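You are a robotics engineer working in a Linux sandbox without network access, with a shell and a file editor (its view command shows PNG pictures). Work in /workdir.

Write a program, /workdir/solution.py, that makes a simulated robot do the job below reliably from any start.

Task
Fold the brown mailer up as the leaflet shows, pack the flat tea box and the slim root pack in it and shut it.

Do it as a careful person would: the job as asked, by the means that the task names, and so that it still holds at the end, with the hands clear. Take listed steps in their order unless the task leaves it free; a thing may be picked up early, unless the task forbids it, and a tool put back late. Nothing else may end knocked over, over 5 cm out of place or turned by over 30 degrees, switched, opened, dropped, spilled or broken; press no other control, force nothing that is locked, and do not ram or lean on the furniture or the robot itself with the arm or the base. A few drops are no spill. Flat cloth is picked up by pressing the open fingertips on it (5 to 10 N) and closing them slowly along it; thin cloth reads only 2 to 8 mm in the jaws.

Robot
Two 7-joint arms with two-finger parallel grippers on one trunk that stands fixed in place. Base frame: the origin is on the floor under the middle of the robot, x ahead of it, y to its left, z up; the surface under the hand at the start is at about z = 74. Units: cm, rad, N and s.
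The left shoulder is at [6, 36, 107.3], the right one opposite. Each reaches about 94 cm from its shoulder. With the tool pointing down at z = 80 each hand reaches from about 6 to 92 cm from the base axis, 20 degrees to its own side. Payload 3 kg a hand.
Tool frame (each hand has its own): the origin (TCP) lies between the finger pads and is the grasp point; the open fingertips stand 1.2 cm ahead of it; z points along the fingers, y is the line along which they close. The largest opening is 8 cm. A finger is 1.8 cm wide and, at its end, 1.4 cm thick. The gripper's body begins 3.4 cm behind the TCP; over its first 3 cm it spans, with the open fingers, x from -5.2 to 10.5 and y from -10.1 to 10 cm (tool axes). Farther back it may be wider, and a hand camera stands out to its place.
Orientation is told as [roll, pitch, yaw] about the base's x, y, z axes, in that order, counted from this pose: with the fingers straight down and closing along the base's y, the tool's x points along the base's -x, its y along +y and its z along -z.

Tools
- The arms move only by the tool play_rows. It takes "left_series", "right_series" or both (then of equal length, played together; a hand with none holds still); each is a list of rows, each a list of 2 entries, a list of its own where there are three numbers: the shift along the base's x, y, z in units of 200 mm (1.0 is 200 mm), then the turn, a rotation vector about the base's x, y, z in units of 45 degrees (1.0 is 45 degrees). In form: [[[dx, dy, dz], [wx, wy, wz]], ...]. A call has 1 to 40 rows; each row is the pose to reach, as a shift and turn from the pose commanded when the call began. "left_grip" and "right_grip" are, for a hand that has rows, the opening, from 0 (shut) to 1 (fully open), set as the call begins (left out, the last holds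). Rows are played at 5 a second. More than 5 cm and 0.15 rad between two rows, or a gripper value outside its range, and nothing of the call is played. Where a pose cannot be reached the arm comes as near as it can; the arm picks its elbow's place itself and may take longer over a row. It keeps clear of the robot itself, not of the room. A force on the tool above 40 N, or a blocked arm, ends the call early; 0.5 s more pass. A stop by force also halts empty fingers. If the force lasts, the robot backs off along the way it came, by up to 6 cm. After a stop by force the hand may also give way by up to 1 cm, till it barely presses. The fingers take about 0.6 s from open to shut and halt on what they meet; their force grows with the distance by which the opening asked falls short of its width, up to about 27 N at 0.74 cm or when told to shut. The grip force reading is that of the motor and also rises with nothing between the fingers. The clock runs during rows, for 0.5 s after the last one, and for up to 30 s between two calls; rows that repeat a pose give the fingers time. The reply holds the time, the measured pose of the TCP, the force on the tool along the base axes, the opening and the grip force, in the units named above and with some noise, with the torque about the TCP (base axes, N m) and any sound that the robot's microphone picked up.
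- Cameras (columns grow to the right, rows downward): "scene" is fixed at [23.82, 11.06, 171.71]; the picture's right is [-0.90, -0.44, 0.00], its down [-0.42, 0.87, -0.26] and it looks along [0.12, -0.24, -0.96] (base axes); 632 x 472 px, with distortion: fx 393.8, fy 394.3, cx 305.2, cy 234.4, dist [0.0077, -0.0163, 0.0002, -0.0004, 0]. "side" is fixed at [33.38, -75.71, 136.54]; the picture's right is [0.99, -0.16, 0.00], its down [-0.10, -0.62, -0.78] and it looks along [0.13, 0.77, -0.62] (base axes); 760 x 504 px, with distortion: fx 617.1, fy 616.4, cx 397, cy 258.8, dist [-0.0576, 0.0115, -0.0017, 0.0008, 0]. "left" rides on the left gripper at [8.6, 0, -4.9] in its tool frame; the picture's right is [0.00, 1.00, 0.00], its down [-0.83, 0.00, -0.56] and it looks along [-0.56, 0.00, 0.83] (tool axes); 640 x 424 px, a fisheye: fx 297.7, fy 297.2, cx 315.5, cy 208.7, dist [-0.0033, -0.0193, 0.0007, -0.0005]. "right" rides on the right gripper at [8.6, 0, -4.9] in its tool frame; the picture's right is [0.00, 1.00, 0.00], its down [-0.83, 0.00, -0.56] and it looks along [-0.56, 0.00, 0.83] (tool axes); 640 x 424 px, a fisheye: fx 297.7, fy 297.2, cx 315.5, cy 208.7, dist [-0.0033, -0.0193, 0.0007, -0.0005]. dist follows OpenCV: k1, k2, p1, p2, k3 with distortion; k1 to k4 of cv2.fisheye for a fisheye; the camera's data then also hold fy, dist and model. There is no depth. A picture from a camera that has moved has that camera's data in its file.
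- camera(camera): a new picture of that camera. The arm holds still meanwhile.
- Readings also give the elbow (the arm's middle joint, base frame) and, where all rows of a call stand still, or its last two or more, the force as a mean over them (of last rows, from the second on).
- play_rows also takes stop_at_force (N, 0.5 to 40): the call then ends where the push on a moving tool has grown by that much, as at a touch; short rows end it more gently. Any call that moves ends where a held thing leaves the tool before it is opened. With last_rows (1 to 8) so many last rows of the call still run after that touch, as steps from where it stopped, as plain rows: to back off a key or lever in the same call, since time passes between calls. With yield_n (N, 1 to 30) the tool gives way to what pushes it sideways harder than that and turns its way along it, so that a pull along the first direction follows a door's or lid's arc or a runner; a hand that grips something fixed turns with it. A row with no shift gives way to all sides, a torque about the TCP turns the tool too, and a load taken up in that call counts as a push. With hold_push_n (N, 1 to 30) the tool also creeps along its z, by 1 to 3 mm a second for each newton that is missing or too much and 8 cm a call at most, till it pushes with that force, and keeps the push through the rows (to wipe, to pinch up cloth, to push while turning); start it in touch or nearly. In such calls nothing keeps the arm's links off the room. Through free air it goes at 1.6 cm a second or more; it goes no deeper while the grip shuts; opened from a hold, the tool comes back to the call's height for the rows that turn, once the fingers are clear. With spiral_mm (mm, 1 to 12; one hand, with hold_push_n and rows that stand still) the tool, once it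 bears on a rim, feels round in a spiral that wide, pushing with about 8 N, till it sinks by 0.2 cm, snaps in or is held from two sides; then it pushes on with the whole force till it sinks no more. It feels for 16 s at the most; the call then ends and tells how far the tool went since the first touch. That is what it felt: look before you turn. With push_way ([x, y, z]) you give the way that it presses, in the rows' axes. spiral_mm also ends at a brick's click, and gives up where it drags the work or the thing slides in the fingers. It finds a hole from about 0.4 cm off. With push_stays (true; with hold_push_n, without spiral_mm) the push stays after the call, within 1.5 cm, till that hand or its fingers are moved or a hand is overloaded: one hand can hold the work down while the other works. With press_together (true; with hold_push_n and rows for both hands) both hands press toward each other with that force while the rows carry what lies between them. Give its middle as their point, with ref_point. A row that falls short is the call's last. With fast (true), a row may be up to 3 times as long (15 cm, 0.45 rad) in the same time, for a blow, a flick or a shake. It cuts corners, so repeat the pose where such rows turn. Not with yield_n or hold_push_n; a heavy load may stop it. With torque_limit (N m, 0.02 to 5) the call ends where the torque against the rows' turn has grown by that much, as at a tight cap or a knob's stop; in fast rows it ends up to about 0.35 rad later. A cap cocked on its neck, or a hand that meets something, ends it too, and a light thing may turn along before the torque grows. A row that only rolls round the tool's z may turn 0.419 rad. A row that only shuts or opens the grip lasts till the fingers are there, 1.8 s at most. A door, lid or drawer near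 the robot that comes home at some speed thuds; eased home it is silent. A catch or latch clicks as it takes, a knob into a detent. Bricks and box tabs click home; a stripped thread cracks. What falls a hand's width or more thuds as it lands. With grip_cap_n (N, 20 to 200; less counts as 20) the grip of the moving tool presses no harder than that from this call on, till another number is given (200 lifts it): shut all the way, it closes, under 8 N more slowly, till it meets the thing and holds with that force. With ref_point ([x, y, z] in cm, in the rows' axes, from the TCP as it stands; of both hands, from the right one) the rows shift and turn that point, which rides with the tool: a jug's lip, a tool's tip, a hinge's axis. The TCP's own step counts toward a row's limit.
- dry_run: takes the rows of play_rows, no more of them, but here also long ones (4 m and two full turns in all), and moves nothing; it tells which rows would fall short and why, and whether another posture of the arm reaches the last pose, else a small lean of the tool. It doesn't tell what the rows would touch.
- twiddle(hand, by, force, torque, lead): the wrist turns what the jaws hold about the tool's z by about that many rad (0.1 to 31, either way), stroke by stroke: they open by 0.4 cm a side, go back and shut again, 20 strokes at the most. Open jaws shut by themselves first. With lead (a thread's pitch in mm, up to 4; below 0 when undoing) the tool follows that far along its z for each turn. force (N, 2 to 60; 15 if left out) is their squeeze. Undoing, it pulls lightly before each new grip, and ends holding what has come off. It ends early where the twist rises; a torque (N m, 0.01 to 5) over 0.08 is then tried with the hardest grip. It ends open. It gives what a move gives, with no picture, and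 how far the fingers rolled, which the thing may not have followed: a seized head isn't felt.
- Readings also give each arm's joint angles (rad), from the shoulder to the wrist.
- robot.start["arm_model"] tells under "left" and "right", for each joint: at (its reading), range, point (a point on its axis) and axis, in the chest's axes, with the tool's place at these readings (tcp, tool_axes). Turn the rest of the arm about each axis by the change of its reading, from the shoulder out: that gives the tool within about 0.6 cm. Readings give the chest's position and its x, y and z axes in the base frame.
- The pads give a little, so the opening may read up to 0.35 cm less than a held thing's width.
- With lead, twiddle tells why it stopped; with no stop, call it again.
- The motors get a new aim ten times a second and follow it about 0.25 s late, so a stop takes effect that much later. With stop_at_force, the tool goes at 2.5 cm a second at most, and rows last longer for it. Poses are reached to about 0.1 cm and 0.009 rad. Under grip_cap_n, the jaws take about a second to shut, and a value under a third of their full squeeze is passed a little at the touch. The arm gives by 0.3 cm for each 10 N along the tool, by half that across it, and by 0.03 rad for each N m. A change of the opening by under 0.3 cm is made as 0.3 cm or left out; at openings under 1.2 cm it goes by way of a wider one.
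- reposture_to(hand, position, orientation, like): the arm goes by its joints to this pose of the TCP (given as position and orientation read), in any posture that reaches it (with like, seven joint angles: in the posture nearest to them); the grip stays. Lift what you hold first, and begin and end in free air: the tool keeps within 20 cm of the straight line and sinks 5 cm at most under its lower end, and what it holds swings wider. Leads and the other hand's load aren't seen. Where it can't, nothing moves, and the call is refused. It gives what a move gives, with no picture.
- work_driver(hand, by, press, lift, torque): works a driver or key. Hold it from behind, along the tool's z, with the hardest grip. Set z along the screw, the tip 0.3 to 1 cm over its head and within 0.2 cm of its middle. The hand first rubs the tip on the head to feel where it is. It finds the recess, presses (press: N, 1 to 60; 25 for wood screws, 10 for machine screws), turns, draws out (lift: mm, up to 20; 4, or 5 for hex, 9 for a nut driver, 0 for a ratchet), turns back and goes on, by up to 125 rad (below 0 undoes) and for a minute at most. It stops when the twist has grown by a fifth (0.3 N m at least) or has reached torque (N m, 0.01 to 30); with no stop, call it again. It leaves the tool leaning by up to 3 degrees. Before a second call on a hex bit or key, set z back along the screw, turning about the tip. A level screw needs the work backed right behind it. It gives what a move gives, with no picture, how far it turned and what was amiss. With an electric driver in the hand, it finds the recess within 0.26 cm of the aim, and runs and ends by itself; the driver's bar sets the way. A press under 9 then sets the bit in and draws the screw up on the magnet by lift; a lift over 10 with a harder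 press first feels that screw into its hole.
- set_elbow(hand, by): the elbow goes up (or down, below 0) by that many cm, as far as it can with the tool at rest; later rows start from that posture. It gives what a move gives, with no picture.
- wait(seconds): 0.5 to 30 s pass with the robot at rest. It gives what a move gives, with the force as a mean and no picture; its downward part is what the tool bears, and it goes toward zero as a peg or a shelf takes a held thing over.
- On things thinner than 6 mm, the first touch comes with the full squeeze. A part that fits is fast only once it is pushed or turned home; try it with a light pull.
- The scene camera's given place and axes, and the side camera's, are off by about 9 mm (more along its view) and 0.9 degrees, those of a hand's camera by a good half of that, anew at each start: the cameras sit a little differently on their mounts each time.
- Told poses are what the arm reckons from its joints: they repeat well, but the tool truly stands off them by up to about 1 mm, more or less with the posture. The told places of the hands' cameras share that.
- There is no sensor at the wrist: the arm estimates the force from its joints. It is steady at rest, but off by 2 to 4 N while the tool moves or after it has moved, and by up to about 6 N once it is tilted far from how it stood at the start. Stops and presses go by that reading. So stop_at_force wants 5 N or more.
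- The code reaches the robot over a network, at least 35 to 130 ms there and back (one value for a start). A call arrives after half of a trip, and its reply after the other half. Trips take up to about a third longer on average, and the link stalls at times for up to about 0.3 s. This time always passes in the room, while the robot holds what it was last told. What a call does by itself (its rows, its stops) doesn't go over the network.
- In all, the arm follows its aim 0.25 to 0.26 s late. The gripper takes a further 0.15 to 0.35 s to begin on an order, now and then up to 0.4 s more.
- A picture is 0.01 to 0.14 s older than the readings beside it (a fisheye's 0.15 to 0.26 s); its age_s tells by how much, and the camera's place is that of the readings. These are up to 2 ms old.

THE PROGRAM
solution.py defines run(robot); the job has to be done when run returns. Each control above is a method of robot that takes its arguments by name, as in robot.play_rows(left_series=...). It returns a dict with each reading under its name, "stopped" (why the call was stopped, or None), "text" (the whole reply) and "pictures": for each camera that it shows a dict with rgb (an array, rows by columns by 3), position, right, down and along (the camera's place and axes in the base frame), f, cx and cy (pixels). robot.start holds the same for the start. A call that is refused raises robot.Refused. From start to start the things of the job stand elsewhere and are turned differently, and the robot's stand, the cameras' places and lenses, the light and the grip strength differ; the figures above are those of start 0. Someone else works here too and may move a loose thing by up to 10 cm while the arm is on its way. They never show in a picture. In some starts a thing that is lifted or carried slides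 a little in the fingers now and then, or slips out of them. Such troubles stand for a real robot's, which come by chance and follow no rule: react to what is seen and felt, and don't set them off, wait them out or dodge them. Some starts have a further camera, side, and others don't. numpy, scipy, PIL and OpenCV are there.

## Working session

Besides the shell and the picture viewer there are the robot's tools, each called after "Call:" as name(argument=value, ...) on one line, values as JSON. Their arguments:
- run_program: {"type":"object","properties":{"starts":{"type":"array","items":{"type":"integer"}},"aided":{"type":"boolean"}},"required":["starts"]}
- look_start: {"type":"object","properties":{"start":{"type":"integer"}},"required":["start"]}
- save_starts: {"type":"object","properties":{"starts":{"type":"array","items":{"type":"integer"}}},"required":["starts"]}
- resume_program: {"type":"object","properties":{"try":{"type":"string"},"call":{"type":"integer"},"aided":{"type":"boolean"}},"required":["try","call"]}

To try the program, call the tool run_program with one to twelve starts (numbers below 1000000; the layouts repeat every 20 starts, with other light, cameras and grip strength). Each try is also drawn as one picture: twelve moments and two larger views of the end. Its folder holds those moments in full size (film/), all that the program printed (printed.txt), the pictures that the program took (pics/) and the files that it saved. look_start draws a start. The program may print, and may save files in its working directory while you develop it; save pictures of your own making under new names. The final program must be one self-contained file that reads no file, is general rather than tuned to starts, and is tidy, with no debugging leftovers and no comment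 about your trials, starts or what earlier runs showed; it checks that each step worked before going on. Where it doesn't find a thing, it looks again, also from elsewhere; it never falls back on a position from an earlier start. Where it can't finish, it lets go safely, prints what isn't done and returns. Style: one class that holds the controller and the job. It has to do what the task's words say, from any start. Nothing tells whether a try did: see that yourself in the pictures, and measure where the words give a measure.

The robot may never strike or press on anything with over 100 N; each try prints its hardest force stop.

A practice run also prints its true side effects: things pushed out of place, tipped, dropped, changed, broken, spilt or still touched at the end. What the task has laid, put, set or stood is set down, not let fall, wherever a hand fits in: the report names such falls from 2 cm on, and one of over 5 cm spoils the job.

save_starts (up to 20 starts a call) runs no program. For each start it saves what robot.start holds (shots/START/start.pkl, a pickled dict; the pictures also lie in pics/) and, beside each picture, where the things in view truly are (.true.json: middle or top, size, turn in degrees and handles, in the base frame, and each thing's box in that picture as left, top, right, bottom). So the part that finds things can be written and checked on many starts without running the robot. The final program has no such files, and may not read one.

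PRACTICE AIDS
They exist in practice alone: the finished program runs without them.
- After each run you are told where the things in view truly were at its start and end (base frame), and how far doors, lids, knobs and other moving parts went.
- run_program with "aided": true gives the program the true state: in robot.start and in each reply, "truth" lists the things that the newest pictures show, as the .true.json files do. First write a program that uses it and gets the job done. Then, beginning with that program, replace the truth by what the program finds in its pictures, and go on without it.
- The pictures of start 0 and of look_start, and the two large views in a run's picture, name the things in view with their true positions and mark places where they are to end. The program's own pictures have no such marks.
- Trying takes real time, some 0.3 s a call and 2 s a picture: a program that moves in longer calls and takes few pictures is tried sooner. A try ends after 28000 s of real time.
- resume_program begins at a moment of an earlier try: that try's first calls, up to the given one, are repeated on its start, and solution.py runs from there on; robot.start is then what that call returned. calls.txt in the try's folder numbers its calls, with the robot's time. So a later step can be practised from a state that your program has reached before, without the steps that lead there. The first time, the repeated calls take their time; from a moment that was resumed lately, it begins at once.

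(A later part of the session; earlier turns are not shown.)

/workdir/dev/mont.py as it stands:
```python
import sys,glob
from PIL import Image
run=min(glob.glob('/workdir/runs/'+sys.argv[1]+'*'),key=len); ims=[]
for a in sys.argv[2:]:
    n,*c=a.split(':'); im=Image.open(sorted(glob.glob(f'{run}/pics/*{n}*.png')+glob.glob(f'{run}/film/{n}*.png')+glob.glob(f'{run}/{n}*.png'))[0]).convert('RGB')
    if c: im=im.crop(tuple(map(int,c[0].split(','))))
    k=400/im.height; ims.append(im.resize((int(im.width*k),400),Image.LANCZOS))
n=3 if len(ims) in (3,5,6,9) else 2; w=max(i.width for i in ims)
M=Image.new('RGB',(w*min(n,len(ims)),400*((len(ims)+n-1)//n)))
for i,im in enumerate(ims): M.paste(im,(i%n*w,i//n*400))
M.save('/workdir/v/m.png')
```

```bash
cd /workdir && head -c 29000 src/d_job.py
```

```text
    # ---------------------------------------------------------------- the flat blank

    def survey(self):
        """Finds the blank, sets the cameras right on it and finds the table's edge."""
        for view in self.look_around():
            self.search(view)
            self.fit([view], PLACE)
            if self.in_sight([view]):
                break
        else:
            raise RuntimeError("the mailer is not to be seen")
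        views = [self.look(camera) for camera in CAMERAS]
        middle = shift(*apply(self.box, [0, 4, 0])) @ turn(z=-90)
        for hand in SIDES:
            for point, camera, lean in (((2, -2, 13), 25, 0), ((3, 0, 25), -10, -15), ((12, -3, 25), -90, 0)):
                self.settle(hand, self.at(hand, point, camera, lean=lean, frame=middle))
                views.append(self.look(hand))
            self.park(hand)
        card, table = self.cover(views[:1])
        if self.cover([self.look("scene")])[1] > table + card / 100 + 50:
            raise RuntimeError("it has been moved")
        self.fit(views, PLACE | {(camera, i): 0.8 for camera in CAMERAS for i in range(6)}, (20, 14, 9, 5, 3, 3))
        self.bench = self.find_edge(np.max([self.ground(view, "table") for view in views[3:]], 0) > 0.5)
        self.map_room(views)

    def stage(self, sideways, deepest, yaw=0):
        """A free place in easy reach for the mailer and a hand behind its lid, no deeper on the table than this."""
        depth = np.clip(46 - self.bench[0, 3], 8.5, deepest)
        place = self.bench @ shift(sideways, depth) @ turn(z=yaw)
        inward = [y for y in range(-6, 3) if min(depth, 10) <= depth + y <= deepest]
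        behind = [(x, 19.3, 0) for x in (-6, 0, 6)]
        return self.clearest(lambda offset: [offset @ place], 16, inward, margin=2, extra=behind)[0]

    def way(self, goal, pull=0.0):
        """Places for the mailer, first pulled this much nearer, to the goal by way of a spot with room to turn it."""
        start = shift(*-pull * self.bench[:3, 1]) @ self.box
        change = np.linalg.inv(start) @ goal
        yaws = np.linspace(0, np.degrees(np.arctan2(change[1, 0], change[0, 0])), 10)
        turning = [shift(*(goal - self.box)[:3, 3] / 2) @ start @ turn(z=yaw) for yaw in yaws]
        return self.clearest(lambda offset: [*np.linspace(start, offset @ turning[0], 4), *offset @ turning[1:-1],
                                             *np.linspace(offset @ turning[-1], goal, 4)], 16, np.arange(-2, pull + 5))

    def notch(self, hand, box, play):
        """Where the shut fingers stand on the table in the notch between a back ear and a wing."""
        level = self.at(hand, (0, 0, 0), -90, frame=self.bench)
        box = box @ np.diag([SIDES[hand], 1, 1, 1])
        normals, offsets = np.array([[0.517, 0.856], [0.774, -0.633]]), np.array([13.5, -0.18])
        reach = np.abs(normals @ box[:3, :2].T @ level[:3, :2]) @ [0.9, 1.4 + AJAR / 2]
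        level[:3, 3] = apply(box, [*np.linalg.solve(normals, offsets + reach + play), TIP + 0.09])
        return level

    def slide(self, goal):
        """Cages the blank between the fingers of both hands and slides it to a new place."""
        entry = {hand: self.notch(hand, self.box, 0.7) for hand in SIDES}
        self.move({hand: [shift(z=up) @ entry[hand] for up in (12, 1.2)] for hand in SIDES}, dict.fromkeys(SIDES, AJAR))
        views = [self.look(hand) for hand in SIDES]
        self.note(f"cage {np.divide(*self.cover(views)[::-1]):.3f}")
        if not self.in_sight(views):
            raise RuntimeError("it has been moved")
        self.move({hand: [entry[hand]] for hand in SIDES}, step=0.3, rest=0.2)
        way = self.way(goal)
        self.move({hand: [self.notch(hand, box, 0.25) for box in way] for hand in SIDES}, step=0.8)
        self.move({hand: [shift(z=24) @ self.aim[hand]] for hand in SIDES})
        self.box = goal

    def bring_to_edge(self):
        """Slides the blank till the rim of its front wall stands out over the table's edge."""
        for _ in range(4):
            place = np.linalg.inv(self.bench) @ self.box
            if np.abs(apply(place, [[-5, 0, 0], [5, 0, 0]])[:, 1] - 8.5).max() < 0.85:
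                return
            self.slide(self.stage(place[0, 3], 8.5))
            self.overview()
        raise RuntimeError("the blank does not come to the table's edge")

    def fold_front(self):
        """Holds the floor down and wedges the overhanging front wall up and well past upright."""
        self.bring_to_edge()
        self.near, self.far = ("right", "left") if apply(self.box, [0, -18, 0])[1] < 0 else ("left", "right")
        hand = self.far

        def finger(place, ahead):
            return self.at(hand, (-4.6, place[0] - 4.66, place[1]), 90, ahead, tool=(0.9, 0, TIP))

        def wedge(angle, ahead, under=1.8, gap=0.0):
            return finger((5.68 + gap) * unit(180 - angle) + under * unit(ahead - 90), ahead)

        def arc(angle):
            return finger(4.3 * unit(180 - angle) + [0, 0.15], np.interp(angle, [60, 120], [31, 35]))

        upright = self.at(hand, (-3, -13, 11), 60, 20)
        self.settle(hand, upright, shift(z=6) @ wedge(0, 22, gap=0.5), grip=0)
        self.press_down(self.near, self.at(self.near, (-0.5, 1.4, 1.8), -90, -34))
        for ahead in (28, 25, 22, 20):
            trial = self.series(hand, [wedge(0, ahead, -1, 0.7), wedge(0, ahead, gap=0.7)])
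            if not self.robot.dry_run(**{f"{hand}_series": trial}).get(f"{hand} hand would fall short"):
                break
        self.go(hand, wedge(0, ahead, -2, 0.4))
        self.go(hand, wedge(0, ahead, gap=0.4), wedge(0, ahead), step=0.6)
        self.go(hand, *[wedge(angle, np.interp(angle, [20, 60], [ahead, 31])) for angle in range(4, 57, 4)])
        self.note("wedged", hand)
        self.go(hand, *[arc(angle) for angle in range(64, 143, 6)], rest=4)
        self.note(f"front {ahead}", hand)
        self.go(hand, *[arc(angle) for angle in range(130, 59, -10)], shift(z=4) @ arc(60), upright)
        self.back_off(self.near, 10)
        self.park(self.near)

    def wall_grip(self, hand, angle, lean=20, height=3.9, frame=None):
        """The pinch on the front wall by which the mailer is held."""
        y, z = height * unit(180 - angle)
        return self.at(hand, (4.5, y - 4.66, z + 0.15), 0, 90 - angle, lean, frame=frame)

    def take_hold(self, hand, grip, opening=2.6):
        """Slips the fingers over the card's rim to this pose and pinches it."""
        self.approach(hand, grip @ shift(z=-6), grip=opening)
        self.go(hand, grip, step=1.5)
        self.pinch(hand)

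    def hold_front(self, hand, opening=1.7):
        """Takes the front wall by its rim, leaning well out of the other hand's way."""
        self.take_hold(hand, self.wall_grip(hand, 89, 35, 4.7), opening)

    def set_level(self):
        """Eases a mailer that has tipped back onto its lid down again, with open fingers astride the front wall."""
        y, z = 5 * unit(180 - self.state["front"])
        frames = {angle: self.frames(self.state | {"tipped": angle})[None]
                  for angle in np.linspace(self.state["tipped"], 0, 8)}
        path = [self.at(self.far, (3, y - 4.66, z), 0, 0.4 * angle, frame=frame) for angle, frame in frames.items()]
        self.approach(self.far, path[0] @ shift(z=-5), grip=3.5)
        self.go(self.far, *path, step=0.6, rest=0.4)
        self.back_off(self.far, 6, step=1)

    def chain(self, tilt, lift, front, back, lid, tuck):
        """The pinches on front wall and tuck flap for a tilted and lifted floor and these folds."""
        root = np.array([-4.66, 0.15 + lift])
        headings = np.cumsum([tilt, back, lid, tuck])
        start, end = root + 3 * unit(180 - front + tilt), root + unit(headings) @ [9.32, 5.68, 8.97, 3]
        return {self.far: self.at(self.far, (2.5, *start), 0, 90 - front + tilt),
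                self.near: self.at(self.near, (1.5, *end), 0, headings[-1] - 90)}

    def bend(self, hands, shapes, rest=0.4):
        """Takes the pinched blank through these shapes of the chain."""
        poses = [self.chain(*shape) for a, b in zip(shapes, shapes[1:])
                 for shape in np.linspace(a, b, int(np.abs(np.subtract(a, b)).max() / 6) + 2)[1:]]
        self.move({hand: [pose[hand] for pose in poses] for hand in hands}, rest=rest)
        self.check_pinch(*hands)

    def crease_lid(self):
        """Lifts the blank by its front wall, hands its tuck flap to the other hand and creases flap and lid.

        The flap is first bent the wrong way, so that the blank buckles at the lid and not at the back wall.
        """
        sign = SIDES[self.near]
        across = self.stage(-8 * sign, 20, -84 * sign - np.degrees(np.arcsin(self.bench[0, 0])))
        standing, offered = (0, 0, self.state["front"], 0, 0, 0), (15.5, 16, 50.5, 0, 0, 0)
        creased, laid = (35, 8, 88, -7, -95, 128), (0, 0.1, 78, 10, -16, 92)
        self.take_hold(self.far, self.chain(*standing)[self.far], 4)
        self.bend([self.far], [standing, (0, 14, 75, 0, 0, 0)], 0)
        self.box = across
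        try:
            self.go(self.far, self.chain(5, 14, 70, 0, 0, 0)[self.far], self.chain(18, 16, 53, 0, 0, 0)[self.far])
            grip = self.chain(*offered)[self.near]
            self.settle(self.near, grip @ shift(z=-7))
            self.note("offer", "scene", self.near)
            self.go(self.near, grip, step=1.5)
            self.pinch(self.near)
            self.bend(SIDES, [offered, (25, 16, 55, 0, 0, -18), (45, 12, 85, -2, -20, -20), (70, 8, 112, -4, -45, -22),
                              (68, 8, 108, -5, -62, 10), (50, 8, 95, -7, -77, 62), creased], 4)
            self.note("creased", "scene")
            self.state.update(lid=-28, tuck=65)
            self.bend(SIDES, [creased, (10, 3, 75, 0, -30, 100), laid])
        except RuntimeError:
            bearer = self.far if self.width(self.far) > 0.1 else self.near
            self.withdraw(OTHER[bearer])
            self.go(bearer, self.chain(*laid)[bearer], step=1)
            raise
        self.let_go(self.far, 3, 6)
        self.park(self.far)
        return laid

    def fold_back(self):
        """Holds the floor down and drives the back wall up by the creased lid and its flap."""
        if self.state["tuck"] < 45:
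            shape = self.crease_lid()
        else:
            tilt = np.degrees(np.arcsin(self.frames()["floor"][2, 1]))
            back, lid = self.state["back"], self.state["lid"]
            shape = tilt, 0, 70, back, lid, 82 - tilt - back - lid
            self.take_hold(self.near, self.chain(*shape)[self.near], 8)
        self.press_down(self.far, self.at(self.far, (0, -1.3, 1.8), -90, 22))
        rising = [(0, 0, 70, *folds) for folds in ((20, -32, 85), (50, -65, 80), (90, -90, 65), (120, -105, 55))
                  if folds[0] > shape[3]]
        driven, tucked = (0, 0, 70, 143, -113, 45), (0, 0, 70, 90, -125, 105)
        self.bend([self.near], [shape, *rising, driven], 4)
        self.note("driven", "scene")
        self.bend([self.near], [driven, tucked], 3)
        self.bend([self.near], [tucked, (0, 0, 70, 80, -70, 70)])
        self.let_go(self.near, 4, 8)
        self.rise(self.far, 10)

    def turn_square(self):
        """Takes the mailer by its front wall and turns it, lid away, to where both hands can work."""
        way = self.way(self.stage(0, 21.5), pull=3)
        self.take_hold(self.far, self.wall_grip(self.far, 85), 3)
        self.go(self.far, *[self.wall_grip(self.far, 88, frame=box) for box in way], step=1, rest=0.4)
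        self.check_pinch(self.far)
        self.box = way[-1]
        self.state["front"] = 88
        self.measure([self.look("scene"), self.look(self.near)], {})

    # ---------------------------------------------------------------- the side walls

    def fold_ear(self, hand, end):
        """Sweeps the front (-1) or back (1) ear round to well past square with the shut fingers."""
        def finger(angle, out=0.0, wide=0.0):
            radius = np.interp(angle, [0, 45, 90, 140], [3.2, 2.7, 2.8, 3.3])
            x, y = radius * unit(-angle) + (0.15 + 1.4 * abs(unit(angle)[0])) * unit(90 - angle)
            place = 7.48 + x + out, end * (y + wide + (4.71 if end < 0 else 5.06)), np.interp(angle, [0, 45], [2, 2.7])
            ahead = np.interp(angle, [0, 30, 60, 100], [10, 22, 20, 3] if end > 0 else [-10, -4, 0, 0])
            lean = np.interp(angle, [35, 60, 90, 120], [28, 22, 12, 5]) if end > 0 else 7
            return self.at(hand, place, 0, ahead, lean, tool=(-0.9, 0, TIP))

        self.go(hand, shift(z=9) @ finger(0, 3, 1.6), grip=0)
        sweep = map(finger, (0, 15, 30, 45, *range(60, 151, 10)))
        self.go(hand, finger(0, 3, 1.6), finger(0, 0, 1.6), *sweep, step=2, rest=3)
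        self.note("ear", hand)
        self.go(hand, *map(finger, (120, 105, 90, 70)), finger(70, 3), rest=0.4)
        self.note("rest", hand)
        self.state[f"{hand} {'front' if end < 0 else 'back'} ear"] = 82

    def scoop(self, hand, x, z, lean, opening, frame=None):
        """The pose with the tip of the outer finger at this place beside the side wall."""
        return self.at(hand, (x, 0, z), -90, lean=lean, tool=(0, -opening / 2, TIP), frame=frame)

    def crease_wall(self, hand, pivot):
        """Tips the mailer so that the side wall's end leaves the table, pinches it and swings the wall up."""
        holder, box = OTHER[hand], self.box
        hold = np.linalg.inv(box) @ self.aim[holder]
        hinge, tipped = shift(-SIDES[hand] * pivot), -SIDES[hand] * 440 / (20 + pivot)

        def scoop(x, z, lean=50):
            return self.scoop(hand, x, z, lean, 5, np.eye(4))

        def pinched(*folds):
            x, z = unit(np.cumsum(folds)) @ [5.69, 0.69, 3.9]
            return self.at(hand, (7.84 + x, 0, 0.15 + z), -90, lean=90 - sum(folds), frame=np.eye(4))

        def both(stages, grip=None, sink=0.0, **options):
            frames = [box @ hinge @ turn(y=share * tipped) @ np.linalg.inv(hinge) for _, share in stages]
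            self.move({hand: [frame @ pose for frame, (pose, _) in zip(frames, stages)],
                       holder: [frame @ shift(z=-sink) @ hold for frame in frames]}, grip and {hand: grip}, **options)

        self.go(hand, shift(z=8) @ self.aim[hand], box @ scoop(23, 9, 38), grip=5)
        both([(scoop(23, 5, 42), 0.5), (scoop(22, -1.5), 1)])
        self.note("tipped", hand)
        both([(scoop(18.3, -1.3), 1), (scoop(16.9, 0.9), 0.9), (scoop(16.2, 2.5), 0.75)], step=1, rest=0.2)
        both([(pinched(5, 22, 13), 0.75)], 0.9, step=0.5, rest=0.6)
        self.pinch(hand)
        self.check_pinch(holder)
        both([(pinched(12, 28, 15), 0)], step=1, rest=0.2)
        self.note("hem", hand)
        both([(pinched(*folds), 0) for folds in ((22, 24, 12), (35, 18, 10), (50, 12, 8), (70, 5, 5), (91, -3, 0))],
             sink=0.3, step=0.7, rest=4)
        self.note("up", hand)
        both([(pinched(70, 5, 3), 0), (pinched(50, 10, 5), 0)], rest=0.2)
        self.let_go(hand, 4, 4.5)
        self.note("rest", hand, "scene")

    def stand_back_wall(self, hand):
        """Draws the sagging back wall upright by its ear; the other hand then bears on both long walls."""
        holder = OTHER[hand]

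        def finger(*place):
            return self.at(hand, place, 0, lean=5, tool=(0, 0, TIP))

        def span(y, z, ahead):
            return self.at(holder, (5.8, y, z), 0, ahead, 33, tool=(0.9, 0, TIP))

        self.go(hand, finger(13, 2, 14), finger(7.8, 4.2, 12), finger(7.8, 4.2, 6.3), grip=0)
        drag = (7.8, 4.2, 5.6), (7.4, 2.8, 5.5), (7.4, 1.7, 5.4), (7.4, 2.15, 5.5)
        self.go(hand, *[finger(*place) for place in drag], step=0.3)
        self.note("drag", hand, "scene")
        self.go(holder, self.wall_grip(holder, 83))
        self.let_go(holder, 2, 4)
        self.settle(holder, span(-0.8, 7, 5), grip=8)
        self.go(holder, span(-0.8, 5.8, 5), span(0, 5.8, 5), span(0, 5.15, 1.2), step=0.2, rest=0.4)
        self.go(hand, finger(7.4, 2.4, 7), finger(7.4, 2.6, 12))
        self.note("span", hand, "scene")

    def roll_wall(self, hand):
        """Rolls the side wall over the ears with the open fingers and comes down astride it."""
        self.settle(hand, self.scoop(hand, 23, 12, 25, 5), self.scoop(hand, 24, 3.2, 30, 5), grip=5)
        sweep = (19.5, 3.2, 33), (14.8, 3.6, 38), (12.3, 3.95, 38), (10.3, 3.95, 38), (9.05, 3.2, 38)
        self.go(hand, *[self.scoop(hand, *place, 5) for place in sweep], step=1, rest=0.2)
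        self.note("over", hand)
        if self.force(hand) > 18:
            raise RuntimeError("the wall does not roll")
        descent = (8.25, 3.8, 38), (8.1, 3.2, 16), (8.1, 2.2, 6)
        self.go(hand, *[self.scoop(hand, *place, 4) for place in descent], grip=4, step=0.5, rest=0.2)
        self.note("down", hand)

    def behind_lid(self, hand, slope, out=0.0, x=-1.0):
        """The pose of shut fingers that push the open lid: by its end while it lies low, else on its back."""
        by_end = slope < 60
        y, z = (9.15 + out) * unit(slope) if by_end else 7 * unit(slope) + 0.15 * unit(slope - 90)
        ahead = np.interp(slope, [70, 115], [-25, 0])
        return self.at(hand, (x, 4.7 + y, 5.83 + z), -90, ahead, 2 * (x + 1), tool=(0.9, 0, TIP - 2 * by_end))

    def square_up(self, hand):
        """Sets the front wall upright and props the back wall by the lid, while the other hand has the side wall."""
        self.withdraw(hand)
        self.hold_front(hand, 3)
        self.let_go(hand, 2.2)
        self.park(hand)
        self.approach(hand, self.behind_lid(hand, 5, 3.3, 5), grip=0)
        self.go(hand, self.behind_lid(hand, 5, -0.1, 5), step=0.3, rest=0.4)
        self.note("square", hand, "scene")

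    def latch_wall(self, hand):
        """Draws the rolled wall's layers together and pushes its tab home with the palm."""
        holder = OTHER[hand]

        def bear(opening, z, x=8.0, lean=0):
            pose = self.scoop(hand, x, z, lean, max(opening, 1))
            self.move({hand: [pose], holder: [self.aim[holder]]}, {hand: opening}, step=0.3, rest=0.6)
            self.note(f"{opening} {z} {self.width(hand)} {self.pose(hand)[2, 3]}", hand)

        def close():
            bear(0, 2)
            if self.width(hand) > 1.2:
                bear(0, 2, lean=12)  # lifts the inner layer, whose tab drags on the floor
            bear(0.8, 2)

        self.clicked = False
        bear(2.2, 1.9)
        bear(1.5, 1.9)
        bear(1.5, 2, 8.2)
        for tries in range(3):
            close()
            if tries == 1:
                self.square_up(holder)
            bear(0.8, 0.75)
            if self.clicked:
                break
        bear(2, 1.6, 8.3)
        bear(2, 0.7, 8.3)
        self.withdraw(holder)
        self.let_go(hand, 4, 8)

    def flatten_top(self, hand):
        """Presses a locked wall's top level with the palm."""
        self.approach(hand, self.scoop(hand, 9, 2.2, 0, 3), grip=3)
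        self.go(hand, self.scoop(hand, 9, 0.7, 0, 3), step=0.3, rest=0.6)
        self.note("flat", hand)
        self.back_off(hand, 8)

    def lock_side(self, hand):
        """Folds a side's ears in and its wall over them, while the other hand holds the mailer."""
        holder, raised = OTHER[hand], self.state[f"{hand} outer"]
        sagging = hand == self.near and raised < 75
        if sagging:
            self.turn_square()
        else:
            self.hold_front(holder, 2.2)
        if raised < 25:
            for end in (-1, 1):
                self.fold_ear(hand, end)
            self.crease_wall(hand, 20 if sagging else 8)
        if sagging:
            self.stand_back_wall(hand)
        self.roll_wall(hand)
        self.latch_wall(hand)
        self.park(hand)
        if raised < 75 and not self.clicked:
            raise RuntimeError("the tab did not click home")
        if hand == self.far:
            self.flatten_top(holder)

    # ---------------------------------------------------------------- packing and shutting

    def locate(self, name):
        """The pose of a thing's top, if it lies free on the table."""
        for view in self.look_around():
            if (place := self.find_good(view, name)) is not None:
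                return place
        return None

    def look_inside(self, name):
        """The pose of a thing's top, if it is in the mailer."""
        self.park(*SIDES)
        views = []
        for hand in SIDES:
            self.approach(hand, self.at(hand, (-1, 0, 16), 0, nod=-20))
            views.append(self.look(hand))
            self.park(hand)
        self.measure([*views, self.look("scene")], {})
        return self.track(views, name, [self.box @ shift(x, 0, z) @ turn(z=end + yaw) for x in (-4, 0, 4)
                                        for z in (2, 3.7, 5.5, 7.5) for end in (0, 180) for yaw in range(-20, 21, 10)])

    def hand_for(self, place):
        """The hand on whose side of the mailer a place lies."""
        return "right" if (np.linalg.inv(self.box) @ place)[0, 3] > 0 else "left"

    def make_room(self):
        """Slides the mailer off from whatever lies close beside it; False if it is best left where it is."""
        goal = self.clearest(lambda offset: [offset @ self.box], 8, [0], margin=12)[0]
        if np.allclose(goal, self.box):
            return False
        hand = self.hand_for(goal)
        self.hold_front(hand)
        self.go(hand, self.wall_grip(hand, 89, 35, 4.7, goal), step=0.5, rest=0.4)
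        self.let_go(hand, 2.2)
        self.box = goal
        self.overview()
        return True

    def grasp(self, hand, place):
        """The grasp across a thing, and its nod: close to the shoulder the hand has to lean away from it."""
        reach = place[:3, 3] - [6, -36 * SIDES[hand], place[2, 3]]
        yaw = np.degrees(np.arctan2(place[1, 0], place[0, 0]))
        level = turn(z=85 * SIDES[hand] + wrap(yaw - 85 * SIDES[hand], 180))
        distance = np.linalg.norm(reach)
        roll, nod, _ = np.cross([0, 0, 1], reach / distance) @ level[:3, :3] * np.clip(4 * (33 - distance), 0, 22)
        middle = shift(*place[:2, 3], HEIGHT + 2.05 + abs(nod) / 80)
        return middle @ level @ turn(np.clip(roll, -7, 7), nod) @ DOWN, -nod

    def hinders(self, place):
        """Whether the mailer is in the way of a gripper that takes a thing from here."""
        grasp, _ = self.grasp(self.hand_for(place), place)
        points = apply(np.linalg.inv(grasp), np.concatenate(self.rims())[:, 0, 0])
        return (np.abs(points - [2.6, 0, -10]) < [8.2, 10.5, 7.5]).all(1).any()

    def grip_gently(self, hand, name, grasp):
        """Comes down to a grasp and shuts the fingers softly; True if they hold the thing."""
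        self.go(hand, grasp, step=0.3, stop_at_force=10)
        self.go(hand, grip=0, rest=1.6, grip_cap_n=20)
        return abs(self.width(hand) - GOODS[name][1]) < 0.6

    def pick_up(self, hand, name, place):
        """Looks at a thing from close by and grips it across its middle; gives its pose and the hand's nod."""
        self.settle(hand, shift(z=10) @ self.grasp(hand, place)[0])
        view = self.look(hand)
        if (seen := self.find_good(view, name, place)) is None or np.abs(seen - place)[:3, 3].max() > 3:
            raise RuntimeError("it has been moved")
        place = seen
        face = self.faces[name] = self.patch(view, name, place)
        grasp, nod = self.grasp(hand, place)
        self.settle(hand, shift(z=10) @ grasp, shift(z=2.2) @ grasp, step=1.5)
        view = self.look(hand)
        if (seen := self.track([view], name, [place])) is None or np.abs(seen - place).max() > 1.5:
            raise RuntimeError("it has been moved")
        closer = self.patch(view, name, place)
        self.faces[name] = np.where(closer[..., 1:] < face[..., 1:] - 0.3, closer, face)  # glare is bluer than print
        if not self.grip_gently(hand, name, grasp):
            raise RuntimeError("it is not between the fingers")
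        return place, nod

    def carry_in(self, name, place, level):
        """Sets a thing down in the mailer, allowing for how far it has slid in the fingers."""
        hand = self.hand_for(place)
        place, nod = self.pick_up(hand, name, place)
        grasp = self.aim[hand]
        top = np.linalg.inv(grasp) @ place
        goal = self.at(hand, (0, 0.1, grasp[2, 3] - HEIGHT + 1.85 + 0.25 * level), 0, nod=nod)
        beside = self.at(hand, (15, 0, 10.3), 0, nod=nod)
        self.go(hand, shift(z=8) @ grasp, beside, shift(z=6) @ goal, rest=0.4, laden=True)
        if (seen := self.track([self.look(hand)], name, [self.pose(hand) @ top])) is not None:
            slid = (np.linalg.inv(self.pose(hand) @ top) @ seen)[0, 3]
            if abs(slid) > 1.1:
                goal = goal @ top @ shift(-slid) @ np.linalg.inv(top)
        self.go(hand, shift(z=5) @ goal, goal, step=0.5, rest=0.2, laden=True)
        self.note(f"low {self.width(hand)}", hand)
        self.go(hand, grip=self.width(hand) + 0.6, rest=1)
        self.rise(hand, 8, step=1)

    def lift_out(self, hand, name, y):
        """Takes a thing that leans on a side wall and lays it on the table again; False if none leans there."""
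        def fingers(x, z):
            return self.at(hand, (x, y, z), 0)

        self.approach(hand, fingers(7.4, 11))
        if not self.grip_gently(hand, name, fingers(7.4, 7.4)):
            return False
        self.go(hand, fingers(7.4, 17), fingers(24, 17), fingers(24, 11), step=1.5)
        self.go(hand, fingers(24, 2.1), step=0.3, stop_at_force=10)
        self.note("laid", hand)
        self.let_go(hand, 8)
        return True

    def pack(self, name, level):
        """Lays a thing into the mailer, on this many others, and sees that it lies there."""
        place = self.locate(name)
        for _ in range(2):
            if (place is None or self.hinders(place)) and self.make_room():
                place = self.locate(name)
        if place is not None:
            self.carry_in(name, place, level)
        if name not in self.faces or (place := self.look_inside(name)) is None:
            raise RuntimeError("it is not to be seen")
        x, y = (np.linalg.inv(self.box) @ place)[:2, 3]
        if abs(x) > 1.2 and self.lift_out(self.hand_for(place), name, y):
            raise RuntimeError("it was caught on a wall")

    def fold_wing(self, hand):
        """Pinches a wing, rolls it up while bowing the lid down, and pushes it well past square."""
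        def lid(slope):
            return self.box @ shift(0, 4.7, 5.83) @ turn(x=slope)

        def pinched(angle, slope, nod=0, offset=(0, 0)):
            x, z = 3.7 * unit(angle) + offset
            return self.at(hand, (6.7 + x, 5.2, z), -90, lean=90 - angle, nod=nod, frame=lid(slope))

        def pushed(angle, lean, opening=4, slope=-39, nod=20):
            x, z = 3 * unit(angle) + 0.15 * unit(angle - 90)
            tip = 0.9, -opening / 2, TIP
            return self.at(hand, (6.7 + x, 5, z), -90, lean=lean, nod=nod, tool=tip, frame=lid(slope))

        self.hold_front(OTHER[hand])
        self.settle(hand, pinched(55, 6, 0, (7, 8)), grip=5)
        self.go(hand, pinched(50, 6, 0, (6, -1.8)), pinched(45, 6, 0, (0.5, -1.8)), step=2)
        self.go(hand, pinched(45, 3), grip=0, rest=1.2, grip_cap_n=200)
        self.check_pinch(hand)
        self.go(hand, pinched(60, 0, 5), pinched(80, 0, 10), pinched(95, -10, 15), pinched(105, -25, 20),
                pinched(108, -38, 20), step=1, rest=0.2)
        self.go(hand, pushed(108, -18, 2), grip=2, rest=0.6)
        self.go(hand, pushed(110, 0), grip=4, rest=0.4)
        self.go(hand, pushed(120, 15), pushed(135, 20), pushed(148, 20), step=0.3, rest=4)
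        self.note("wing", hand)
        self.go(hand, pushed(130, 20), pushed(130, 20, 4, -20, 10), pushed(120, 20, 4, 0, 0), pushed(100, 20, 4, 12, 0),
                pushed(70, 20, 4, 10, 0), step=1, rest=0.2)
        self.back_off(hand, 6)
        self.note("rest", hand)
        self.let_go(OTHER[hand])
        self.park(hand)

    def hold_corner(self, hand):
        """Holds the mailer down by the front end of a side wall, which lid, wing and flap all pass."""
        def finger(x, z):
            return self.at(hand, (x, -5.05, z), 0, lean=52, tool=(0.9, 0, TIP))

        self.approach(hand, finger(8.5, 8), finger(7.62, 6.6), grip=AJAR)
        self.go(hand, finger(7.62, 6), finger(7.5, 5.25), step=0.15, rest=0.4)
        self.note("corner", hand, OTHER[hand])
        if self.force(hand) < 7:
            raise RuntimeError("there is nothing to hold down")

    def leave_corner(self, hand):
        self.go(hand, shift(z=0.8) @ self.aim[hand] @ shift(z=-0.15), step=0.3)
        self.back_off(hand, 5, step=1)

    def raise_lid(self):
        """Lifts the lid by its end and pushes it well past upright."""
        hand = self.near
        lifter = partial(self.behind_lid, hand)
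        self.hold_corner(self.far)
```

```bash
cd /workdir && tail -c +28800 src/d_job.py; cat src/e_top.py; cat mk.py; cat dev/t2.py
```

```text
def raise_lid(self):
        """Lifts the lid by its end and pushes it well past upright."""
        hand = self.near
        lifter = partial(self.behind_lid, hand)
        self.hold_corner(self.far)
        self.approach(hand, lifter(5, 3.3), grip=0)
        self.go(hand, *map(lifter, (*range(5, 111, 15), 120, 128, 135)), step=1, rest=4)
        self.note("flip", hand, "scene")
        self.go(hand, lifter(120), lifter(105), lifter(95), lifter(95) @ shift(z=-6), step=1)
        self.note("rest", hand, "scene")
        self.leave_corner(self.far)
        self.park(hand)

    def straddle(self, hand, slope, tuck, on_lid, on_tuck, behind=0.0):
        """Pose and opening that put one finger on the lid and one on its flap, this far from their crease."""
        corner = np.array([4.68 + behind, 5.83]) + 8.97 * unit(180 - slope)
        rear = corner + on_lid * unit(-slope) + 0.15 * unit(90 - slope)
        front = corner + on_tuck * unit(180 - slope + tuck) + 0.15 * unit(90 - slope + tuck)
        ahead = np.degrees(np.arctan2(*(rear - front)[::-1]))
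        pose = self.at(hand, (1, *(rear + front) / 2), 0, ahead, 10, tool=(0.9, 0, TIP))
        return pose, np.linalg.norm(rear - front)

    def curl(self, hand, *stages, behind=0.0):
        """Takes lid and flap through these angles between the open fingers."""
        for slope, tuck, *contacts in stages:
            pose, opening = self.straddle(hand, slope, tuck, *contacts, behind)
            self.go(hand, pose, grip=opening, step=0.4, rest=0.4)
            self.state.update(lid=90 - slope, tuck=tuck)
            self.note(f"{slope}", hand)

    def tuck_in(self, hand):
        """Curls the flap and lowers the lid, till the hand's camera shows the flap behind the front wall."""
        pose, opening = self.straddle(hand, 66, 72, 2.3, 3)
        self.approach(hand, self.straddle(hand, 66, 72, 2.3, 3, 1.8)[0] @ shift(z=-4), grip=opening + 1)
        self.go(hand, pose, step=1, rest=0.2)
        self.curl(hand, (56, 80, 2.4, 3))
        for behind in (0.2, 0.5, 0.8):
            self.curl(hand, (50, 95, 2.6, 2.9))
            self.measure([self.look(hand)], {})
            self.curl(hand, (46, 106, 2.8, 2.8), (42, 115, 3.1, 2.7), (33, 117, 3.6, 2.6), behind=behind)
            self.curl(hand, (24, 112, 3.9, 2.3), (15, 104, 3.9, 1.3))
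            self.measure([self.look(hand)], {"tuck": 75})
            if self.state["tuck"] > 83:
                return
            self.curl(hand, (24, 75, 3.4, 2.6), (33, 72, 3, 3.2), (44, 80, 2.6, 3.2))

    def press_lid(self, hand):
        """Presses the lid home near its front edge."""
        def finger(z):
            return self.at(hand, (1, -2.5, z), 0, lean=10, tool=(0.9, 0, TIP))

        self.go(hand, finger(8), grip=0, rest=0.6)
        self.go(hand, finger(5.4), step=0.2, rest=1)
        self.note("pressed", hand)
        self.go(hand, finger(8), step=0.3)

    def shut(self):
        """Tucks the flap in and brings the lid down."""
        self.hold_corner(self.far)
        self.tuck_in(self.near)
        self.leave_corner(self.far)
        self.curl(self.near, (7, 96, 4.2, 0.2), (-1.5, 88, 4.2, -0.7))
        self.rise(self.near, 2, step=0.3)
        self.press_lid(self.near)
        self.park(self.near)

    # ---------------------------------------------------------------- the job

    def steps(self):
        """Each step's name, its action, the folds it leaves and their tolerance."""
        yield "find the mailer", self.survey, {}, 0
        yield "stand the front wall up", self.fold_front, {"front": 80}, 15
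        yield "fold the back wall and the tuck flap", self.fold_back, {"back": 75, "lid": -72, "tuck": 70}, 20
        for side in (self.near, self.far):
            folds = {f"{side} {panel}": 90 for panel in ("front ear", "back ear", "outer", "top", "inner")}
            yield f"lock the {side} wall", partial(self.lock_side, side), folds | {"front": 88, "back": 88}, 25
        for level, name in enumerate(GOODS):
            yield f"pack the {name}", partial(self.pack, name, level), {}, 0
        for side in SIDES:
            yield f"fold the {side} wing", partial(self.fold_wing, side), {f"{side} wing": 94}, 12
        yield "raise the lid", self.raise_lid, {"lid": 12}, 20
        yield "shut the lid", self.shut, {"lid": 90, "tuck": 90}, 10

    def attempt(self, name, action):
        """Whether an action ran without trouble."""
        try:
            action()
        except (RuntimeError, self.robot.Refused) as trouble:
            print(f"{name}: {trouble}")
            self.note("trouble", "scene")
            return False
        return True

    def withdraw(self, hand):
        """Lets go of whatever the hand holds and backs away from it."""
        self.aim[hand] = self.pose(hand)
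        if self.aim[hand][2, 3] < HEIGHT + 25:
            if self.width(hand) > 0.1:
                self.go(hand, grip=max(self.width(hand) + 0.6, 2.4), rest=0.8)
            self.back_off(hand, 8, step=1)

    def review(self, folds):
        """Sees what a step has left, and sets the mailer level if it has tipped."""
        for _ in range(3):
            self.overview(folds)
            if self.state["tipped"] < 15:
                return
            self.set_level()
        raise RuntimeError("the mailer has tipped over")

    def see_through(self, name, action, folds, tolerance):
        """Does a step, again if need be, till the pictures show its folds."""
        for _ in range(5):
            done = self.attempt(name, action)
            if not done:
                for hand in SIDES:
                    self.attempt("let go", partial(self.withdraw, hand))
            if self.bench is not None and not self.attempt(name, partial(self.review, folds)):
                return False
            if done and all(abs(self.state[fold] - angle) < tolerance for fold, angle in folds.items()):
                return True
        return False

    def run(self):
        steps = self.steps()
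        for step in steps:
            if not self.see_through(*step):
                print("Not done:", ", ".join(name for name, *_ in (step, *steps)))
                return
        print("The mailer is folded, packed and shut.")


def run(robot):
    MailerPacker(robot).run()
#!/usr/bin/env python3
"""mk.py [trial.py [RUN tag N]] : no args = final program"""
import sys,glob,re
s=''.join(open(f).read() for f in sorted(glob.glob('/workdir/src/*.py')))
a=sys.argv[1:]
if a:
    s+=open('/workdir/dev/debug.py').read()+open(a[0]).read()
    s+='\nKEPT=%r\nN0=%s\n'%((open(min(glob.glob(f'/workdir/runs/{a[1]}*/**/keep_{a[2]}.pkl',recursive=True),key=len),'rb').read(),a[3]) if len(a)>1 else (None,0))
else: s=re.sub(r'(?m)^ *self\.note\(.*\n','',s)
open('/workdir/solution.py','w').write(s); compile(s,'s','exec')
def trial(d):
    d.tries=3
    d.rest_of_job()
```

```bash
cd /workdir && ls runs/088_start52 runs/088_start52/film; cat runs/088_start52/printed.txt; echo; cat runs/088_start54/printed.txt; ls runs/088_start52/pics | wc -l; cat dev/off.py; cat dev/o4.py; cat dev/pc.py
```

```text
runs/088_start52:
calls.txt
film
film.png
pics
printed.txt
solution.py

runs/088_start52/film:
00_0s.png
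01_60s.png
02_177s.png
03_322s.png
04_477s.png
05_584s.png
06_719s.png
07_869s.png
08_914s.png
09_1015s.png
10_1181s.png
11_1266s.png
pack the root pack: it is not to be seen
pack the root pack: it is not to be seen
pack the root pack: it was caught on a wall
fold the left wing: an arm was held up
shut the lid: an arm was held up
let go: an arm was held up
shut the lid: an arm was held up
shut the lid: an arm was held up
let go: an arm was held up
shut the lid: an arm was held up
shut the lid: an arm was held up
Not done: shut the lid

pack the tea box: it is not to be seen
pack the tea box: an arm was held up
let go: an arm was held up
pack the tea box: the card is not between the fingers
pack the tea box: an arm was held up
pack the tea box: an arm was held up
let go: an arm was held up
Not done: pack the tea box, pack the root pack, fold the left wing, fold the right wing, raise the lid, shut the lid
272
import sys,time,glob,os; sys.path.insert(0,'/workdir/dev')
from geo import pickle,truth,Image,loadpic
exec(''.join(open(f).read() for f in sorted(glob.glob('/workdir/src/*.py'))))
np.set_printoptions(precision=2,suppress=True,linewidth=200)
class Stub:
    Refused=KeyError
    def __init__(s,n): s.start=pickle.load(open(f'/workdir/shots/{n%20}/start.pkl','rb'))
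def load(run,tag=None):
    r=glob.glob(f'/workdir/runs/{run}')[0]; p=MailerPacker(Stub(int(r.split('start')[1])))
    if tag: p.__dict__.update(pickle.load(open(f'{r}/keep_{tag}.pkl','rb')))
    p.pic=lambda n:(lambda f:p.digest(f[:-4].split('_')[-1],loadpic(f)))(glob.glob(f'{r}/pics/{n:03d}_*.png')[0])
    p.nums=sorted({int(os.path.basename(f).split('_')[0]) for f in glob.glob(f'{r}/pics/*.png')})[1:]
    return p
def show(ims,n=2):
    ims=[np.uint8(np.clip(i,0,255)) for i in ims]; ims=[np.dstack([i]*3) if i.ndim==2 else i for i in ims]
    h=max(i.shape[0] for i in ims); w=max(i.shape[1] for i in ims)
    M=np.zeros((h*((len(ims)+n-1)//n),w*min(n,len(ims)),3),np.uint8)
    for k,i in enumerate(ims): M[k//n*h:k//n*h+i.shape[0],k%n*w:k%n*w+i.shape[1]]=i
    Image.fromarray(M).save('/workdir/v/m.png')
def overlay(p,v):
    im=np.array(v['rgb']).copy()
    for r in p.rims(): cv2.polylines(im,[np.rint(p.project(v,r[:,:,0].mean(1))*8).astype(np.int32,order='C')],True,(0,0,255),1,cv2.LINE_AA,3)
    return im
def bycall(run,keep):
    p=load(run); r='/workdir/runs/'+run; p.__dict__.update(pickle.load(open(f'/workdir/runs/{keep[0]}/keep_{keep[1]}.pkl','rb')))
    cams=[int(c[0]) for c in map(str.split,open(r+'/calls.txt')) if c[3]=='camera']; P=dict(zip(cams[::-1],sorted({int(os.path.basename(f).split('_')[0]) for f in glob.glob(f'{r}/pics/*.png')}-{0})[::-1]))
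    p.at_call=lambda n:p.pic(P[max(k for k in P if k<=n)]); p.cams=cams; p.log={o['n']:o for o in pickle.load(open(r+'/log.pkl','rb'))}; return p
MailerPacker.note=lambda s,*a:None
exec(open('/workdir/dev/off.py').read())
p=load('083_start24'); N=p.nums
v=p.pic(N[0]); p.search(v); p.fit([v],PLACE); print([round(p.state[k],2) for k in PLACE])
views=[p.pic(n) for n in N[1:10]]; s0=dict(p.state)
p.fit(views, PLACE | {(camera, i): 0.8 for camera in CAMERAS for i in range(6)}, (20, 14, 9, 5, 3, 3))
for c in CAMERAS: print(c,np.array([p.state[c,i] for i in range(6)]))
print([round(p.state[k],2) for k in PLACE],[p.cover([v]) for v in views])
show([overlay(p,v)[::2,::2] for v in views],3)
print('---')
p.bench=p.find_edge(np.max([p.ground(view, "table") for view in views[3:]], 0) > 0.5); print(p.bench[:2,3],p.bench[0,0])
F=lambda ks=('x','y','yaw','front','back','lid','tuck'):[round(float(p.state[k]),1) for k in ks]
p.measure([p.pic(n) for n in (32,33,34)],{}); print(F())
p.state.update(front=80,back=75,lid=-72,tuck=70)
p.measure([p.pic(n) for n in (111,112,113)],{}); print(F())
p.measure([p.pic(n) for n in (119,120)],{}); print(F())
show([overlay(p,p.pic(n)) for n in (119,192,194,204)],2)
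print('===')
folds={f"right {k}": 90 for k in ("front ear", "back ear", "outer", "top", "inner")}|{"front": 88, "back": 88}
t=time.time(); V=[p.pic(n) for n in (192,193,194)]; p.measure(V,folds); print(F(),F(['tipped',*folds]),p.cover(V),time.time()-t)
show([overlay(p,v) for v in V],3)
"""pc.py RUN call[:l,t,r,b] ... : montage of pictures by call number"""
import sys,glob,os,subprocess
r=min(glob.glob('/workdir/runs/'+sys.argv[1]+'*'),key=len)
cams=[int(c[0]) for c in map(str.split,open(r+'/calls.txt')) if c[3]=='camera']
pics=sorted(os.path.basename(f)[:-4] for f in glob.glob(r+'/pics/*.png') if not os.path.basename(f).startswith('000'))
P=dict(zip(cams[::-1],pics[::-1]))
def f(a):
    n,*c=a.split(':'); n=max(k for k in P if k<=int(n)); return ':'.join([P[n],*c])
subprocess.run(['python3','/workdir/dev/mont.py',sys.argv[1],*map(f,sys.argv[2:])])
```

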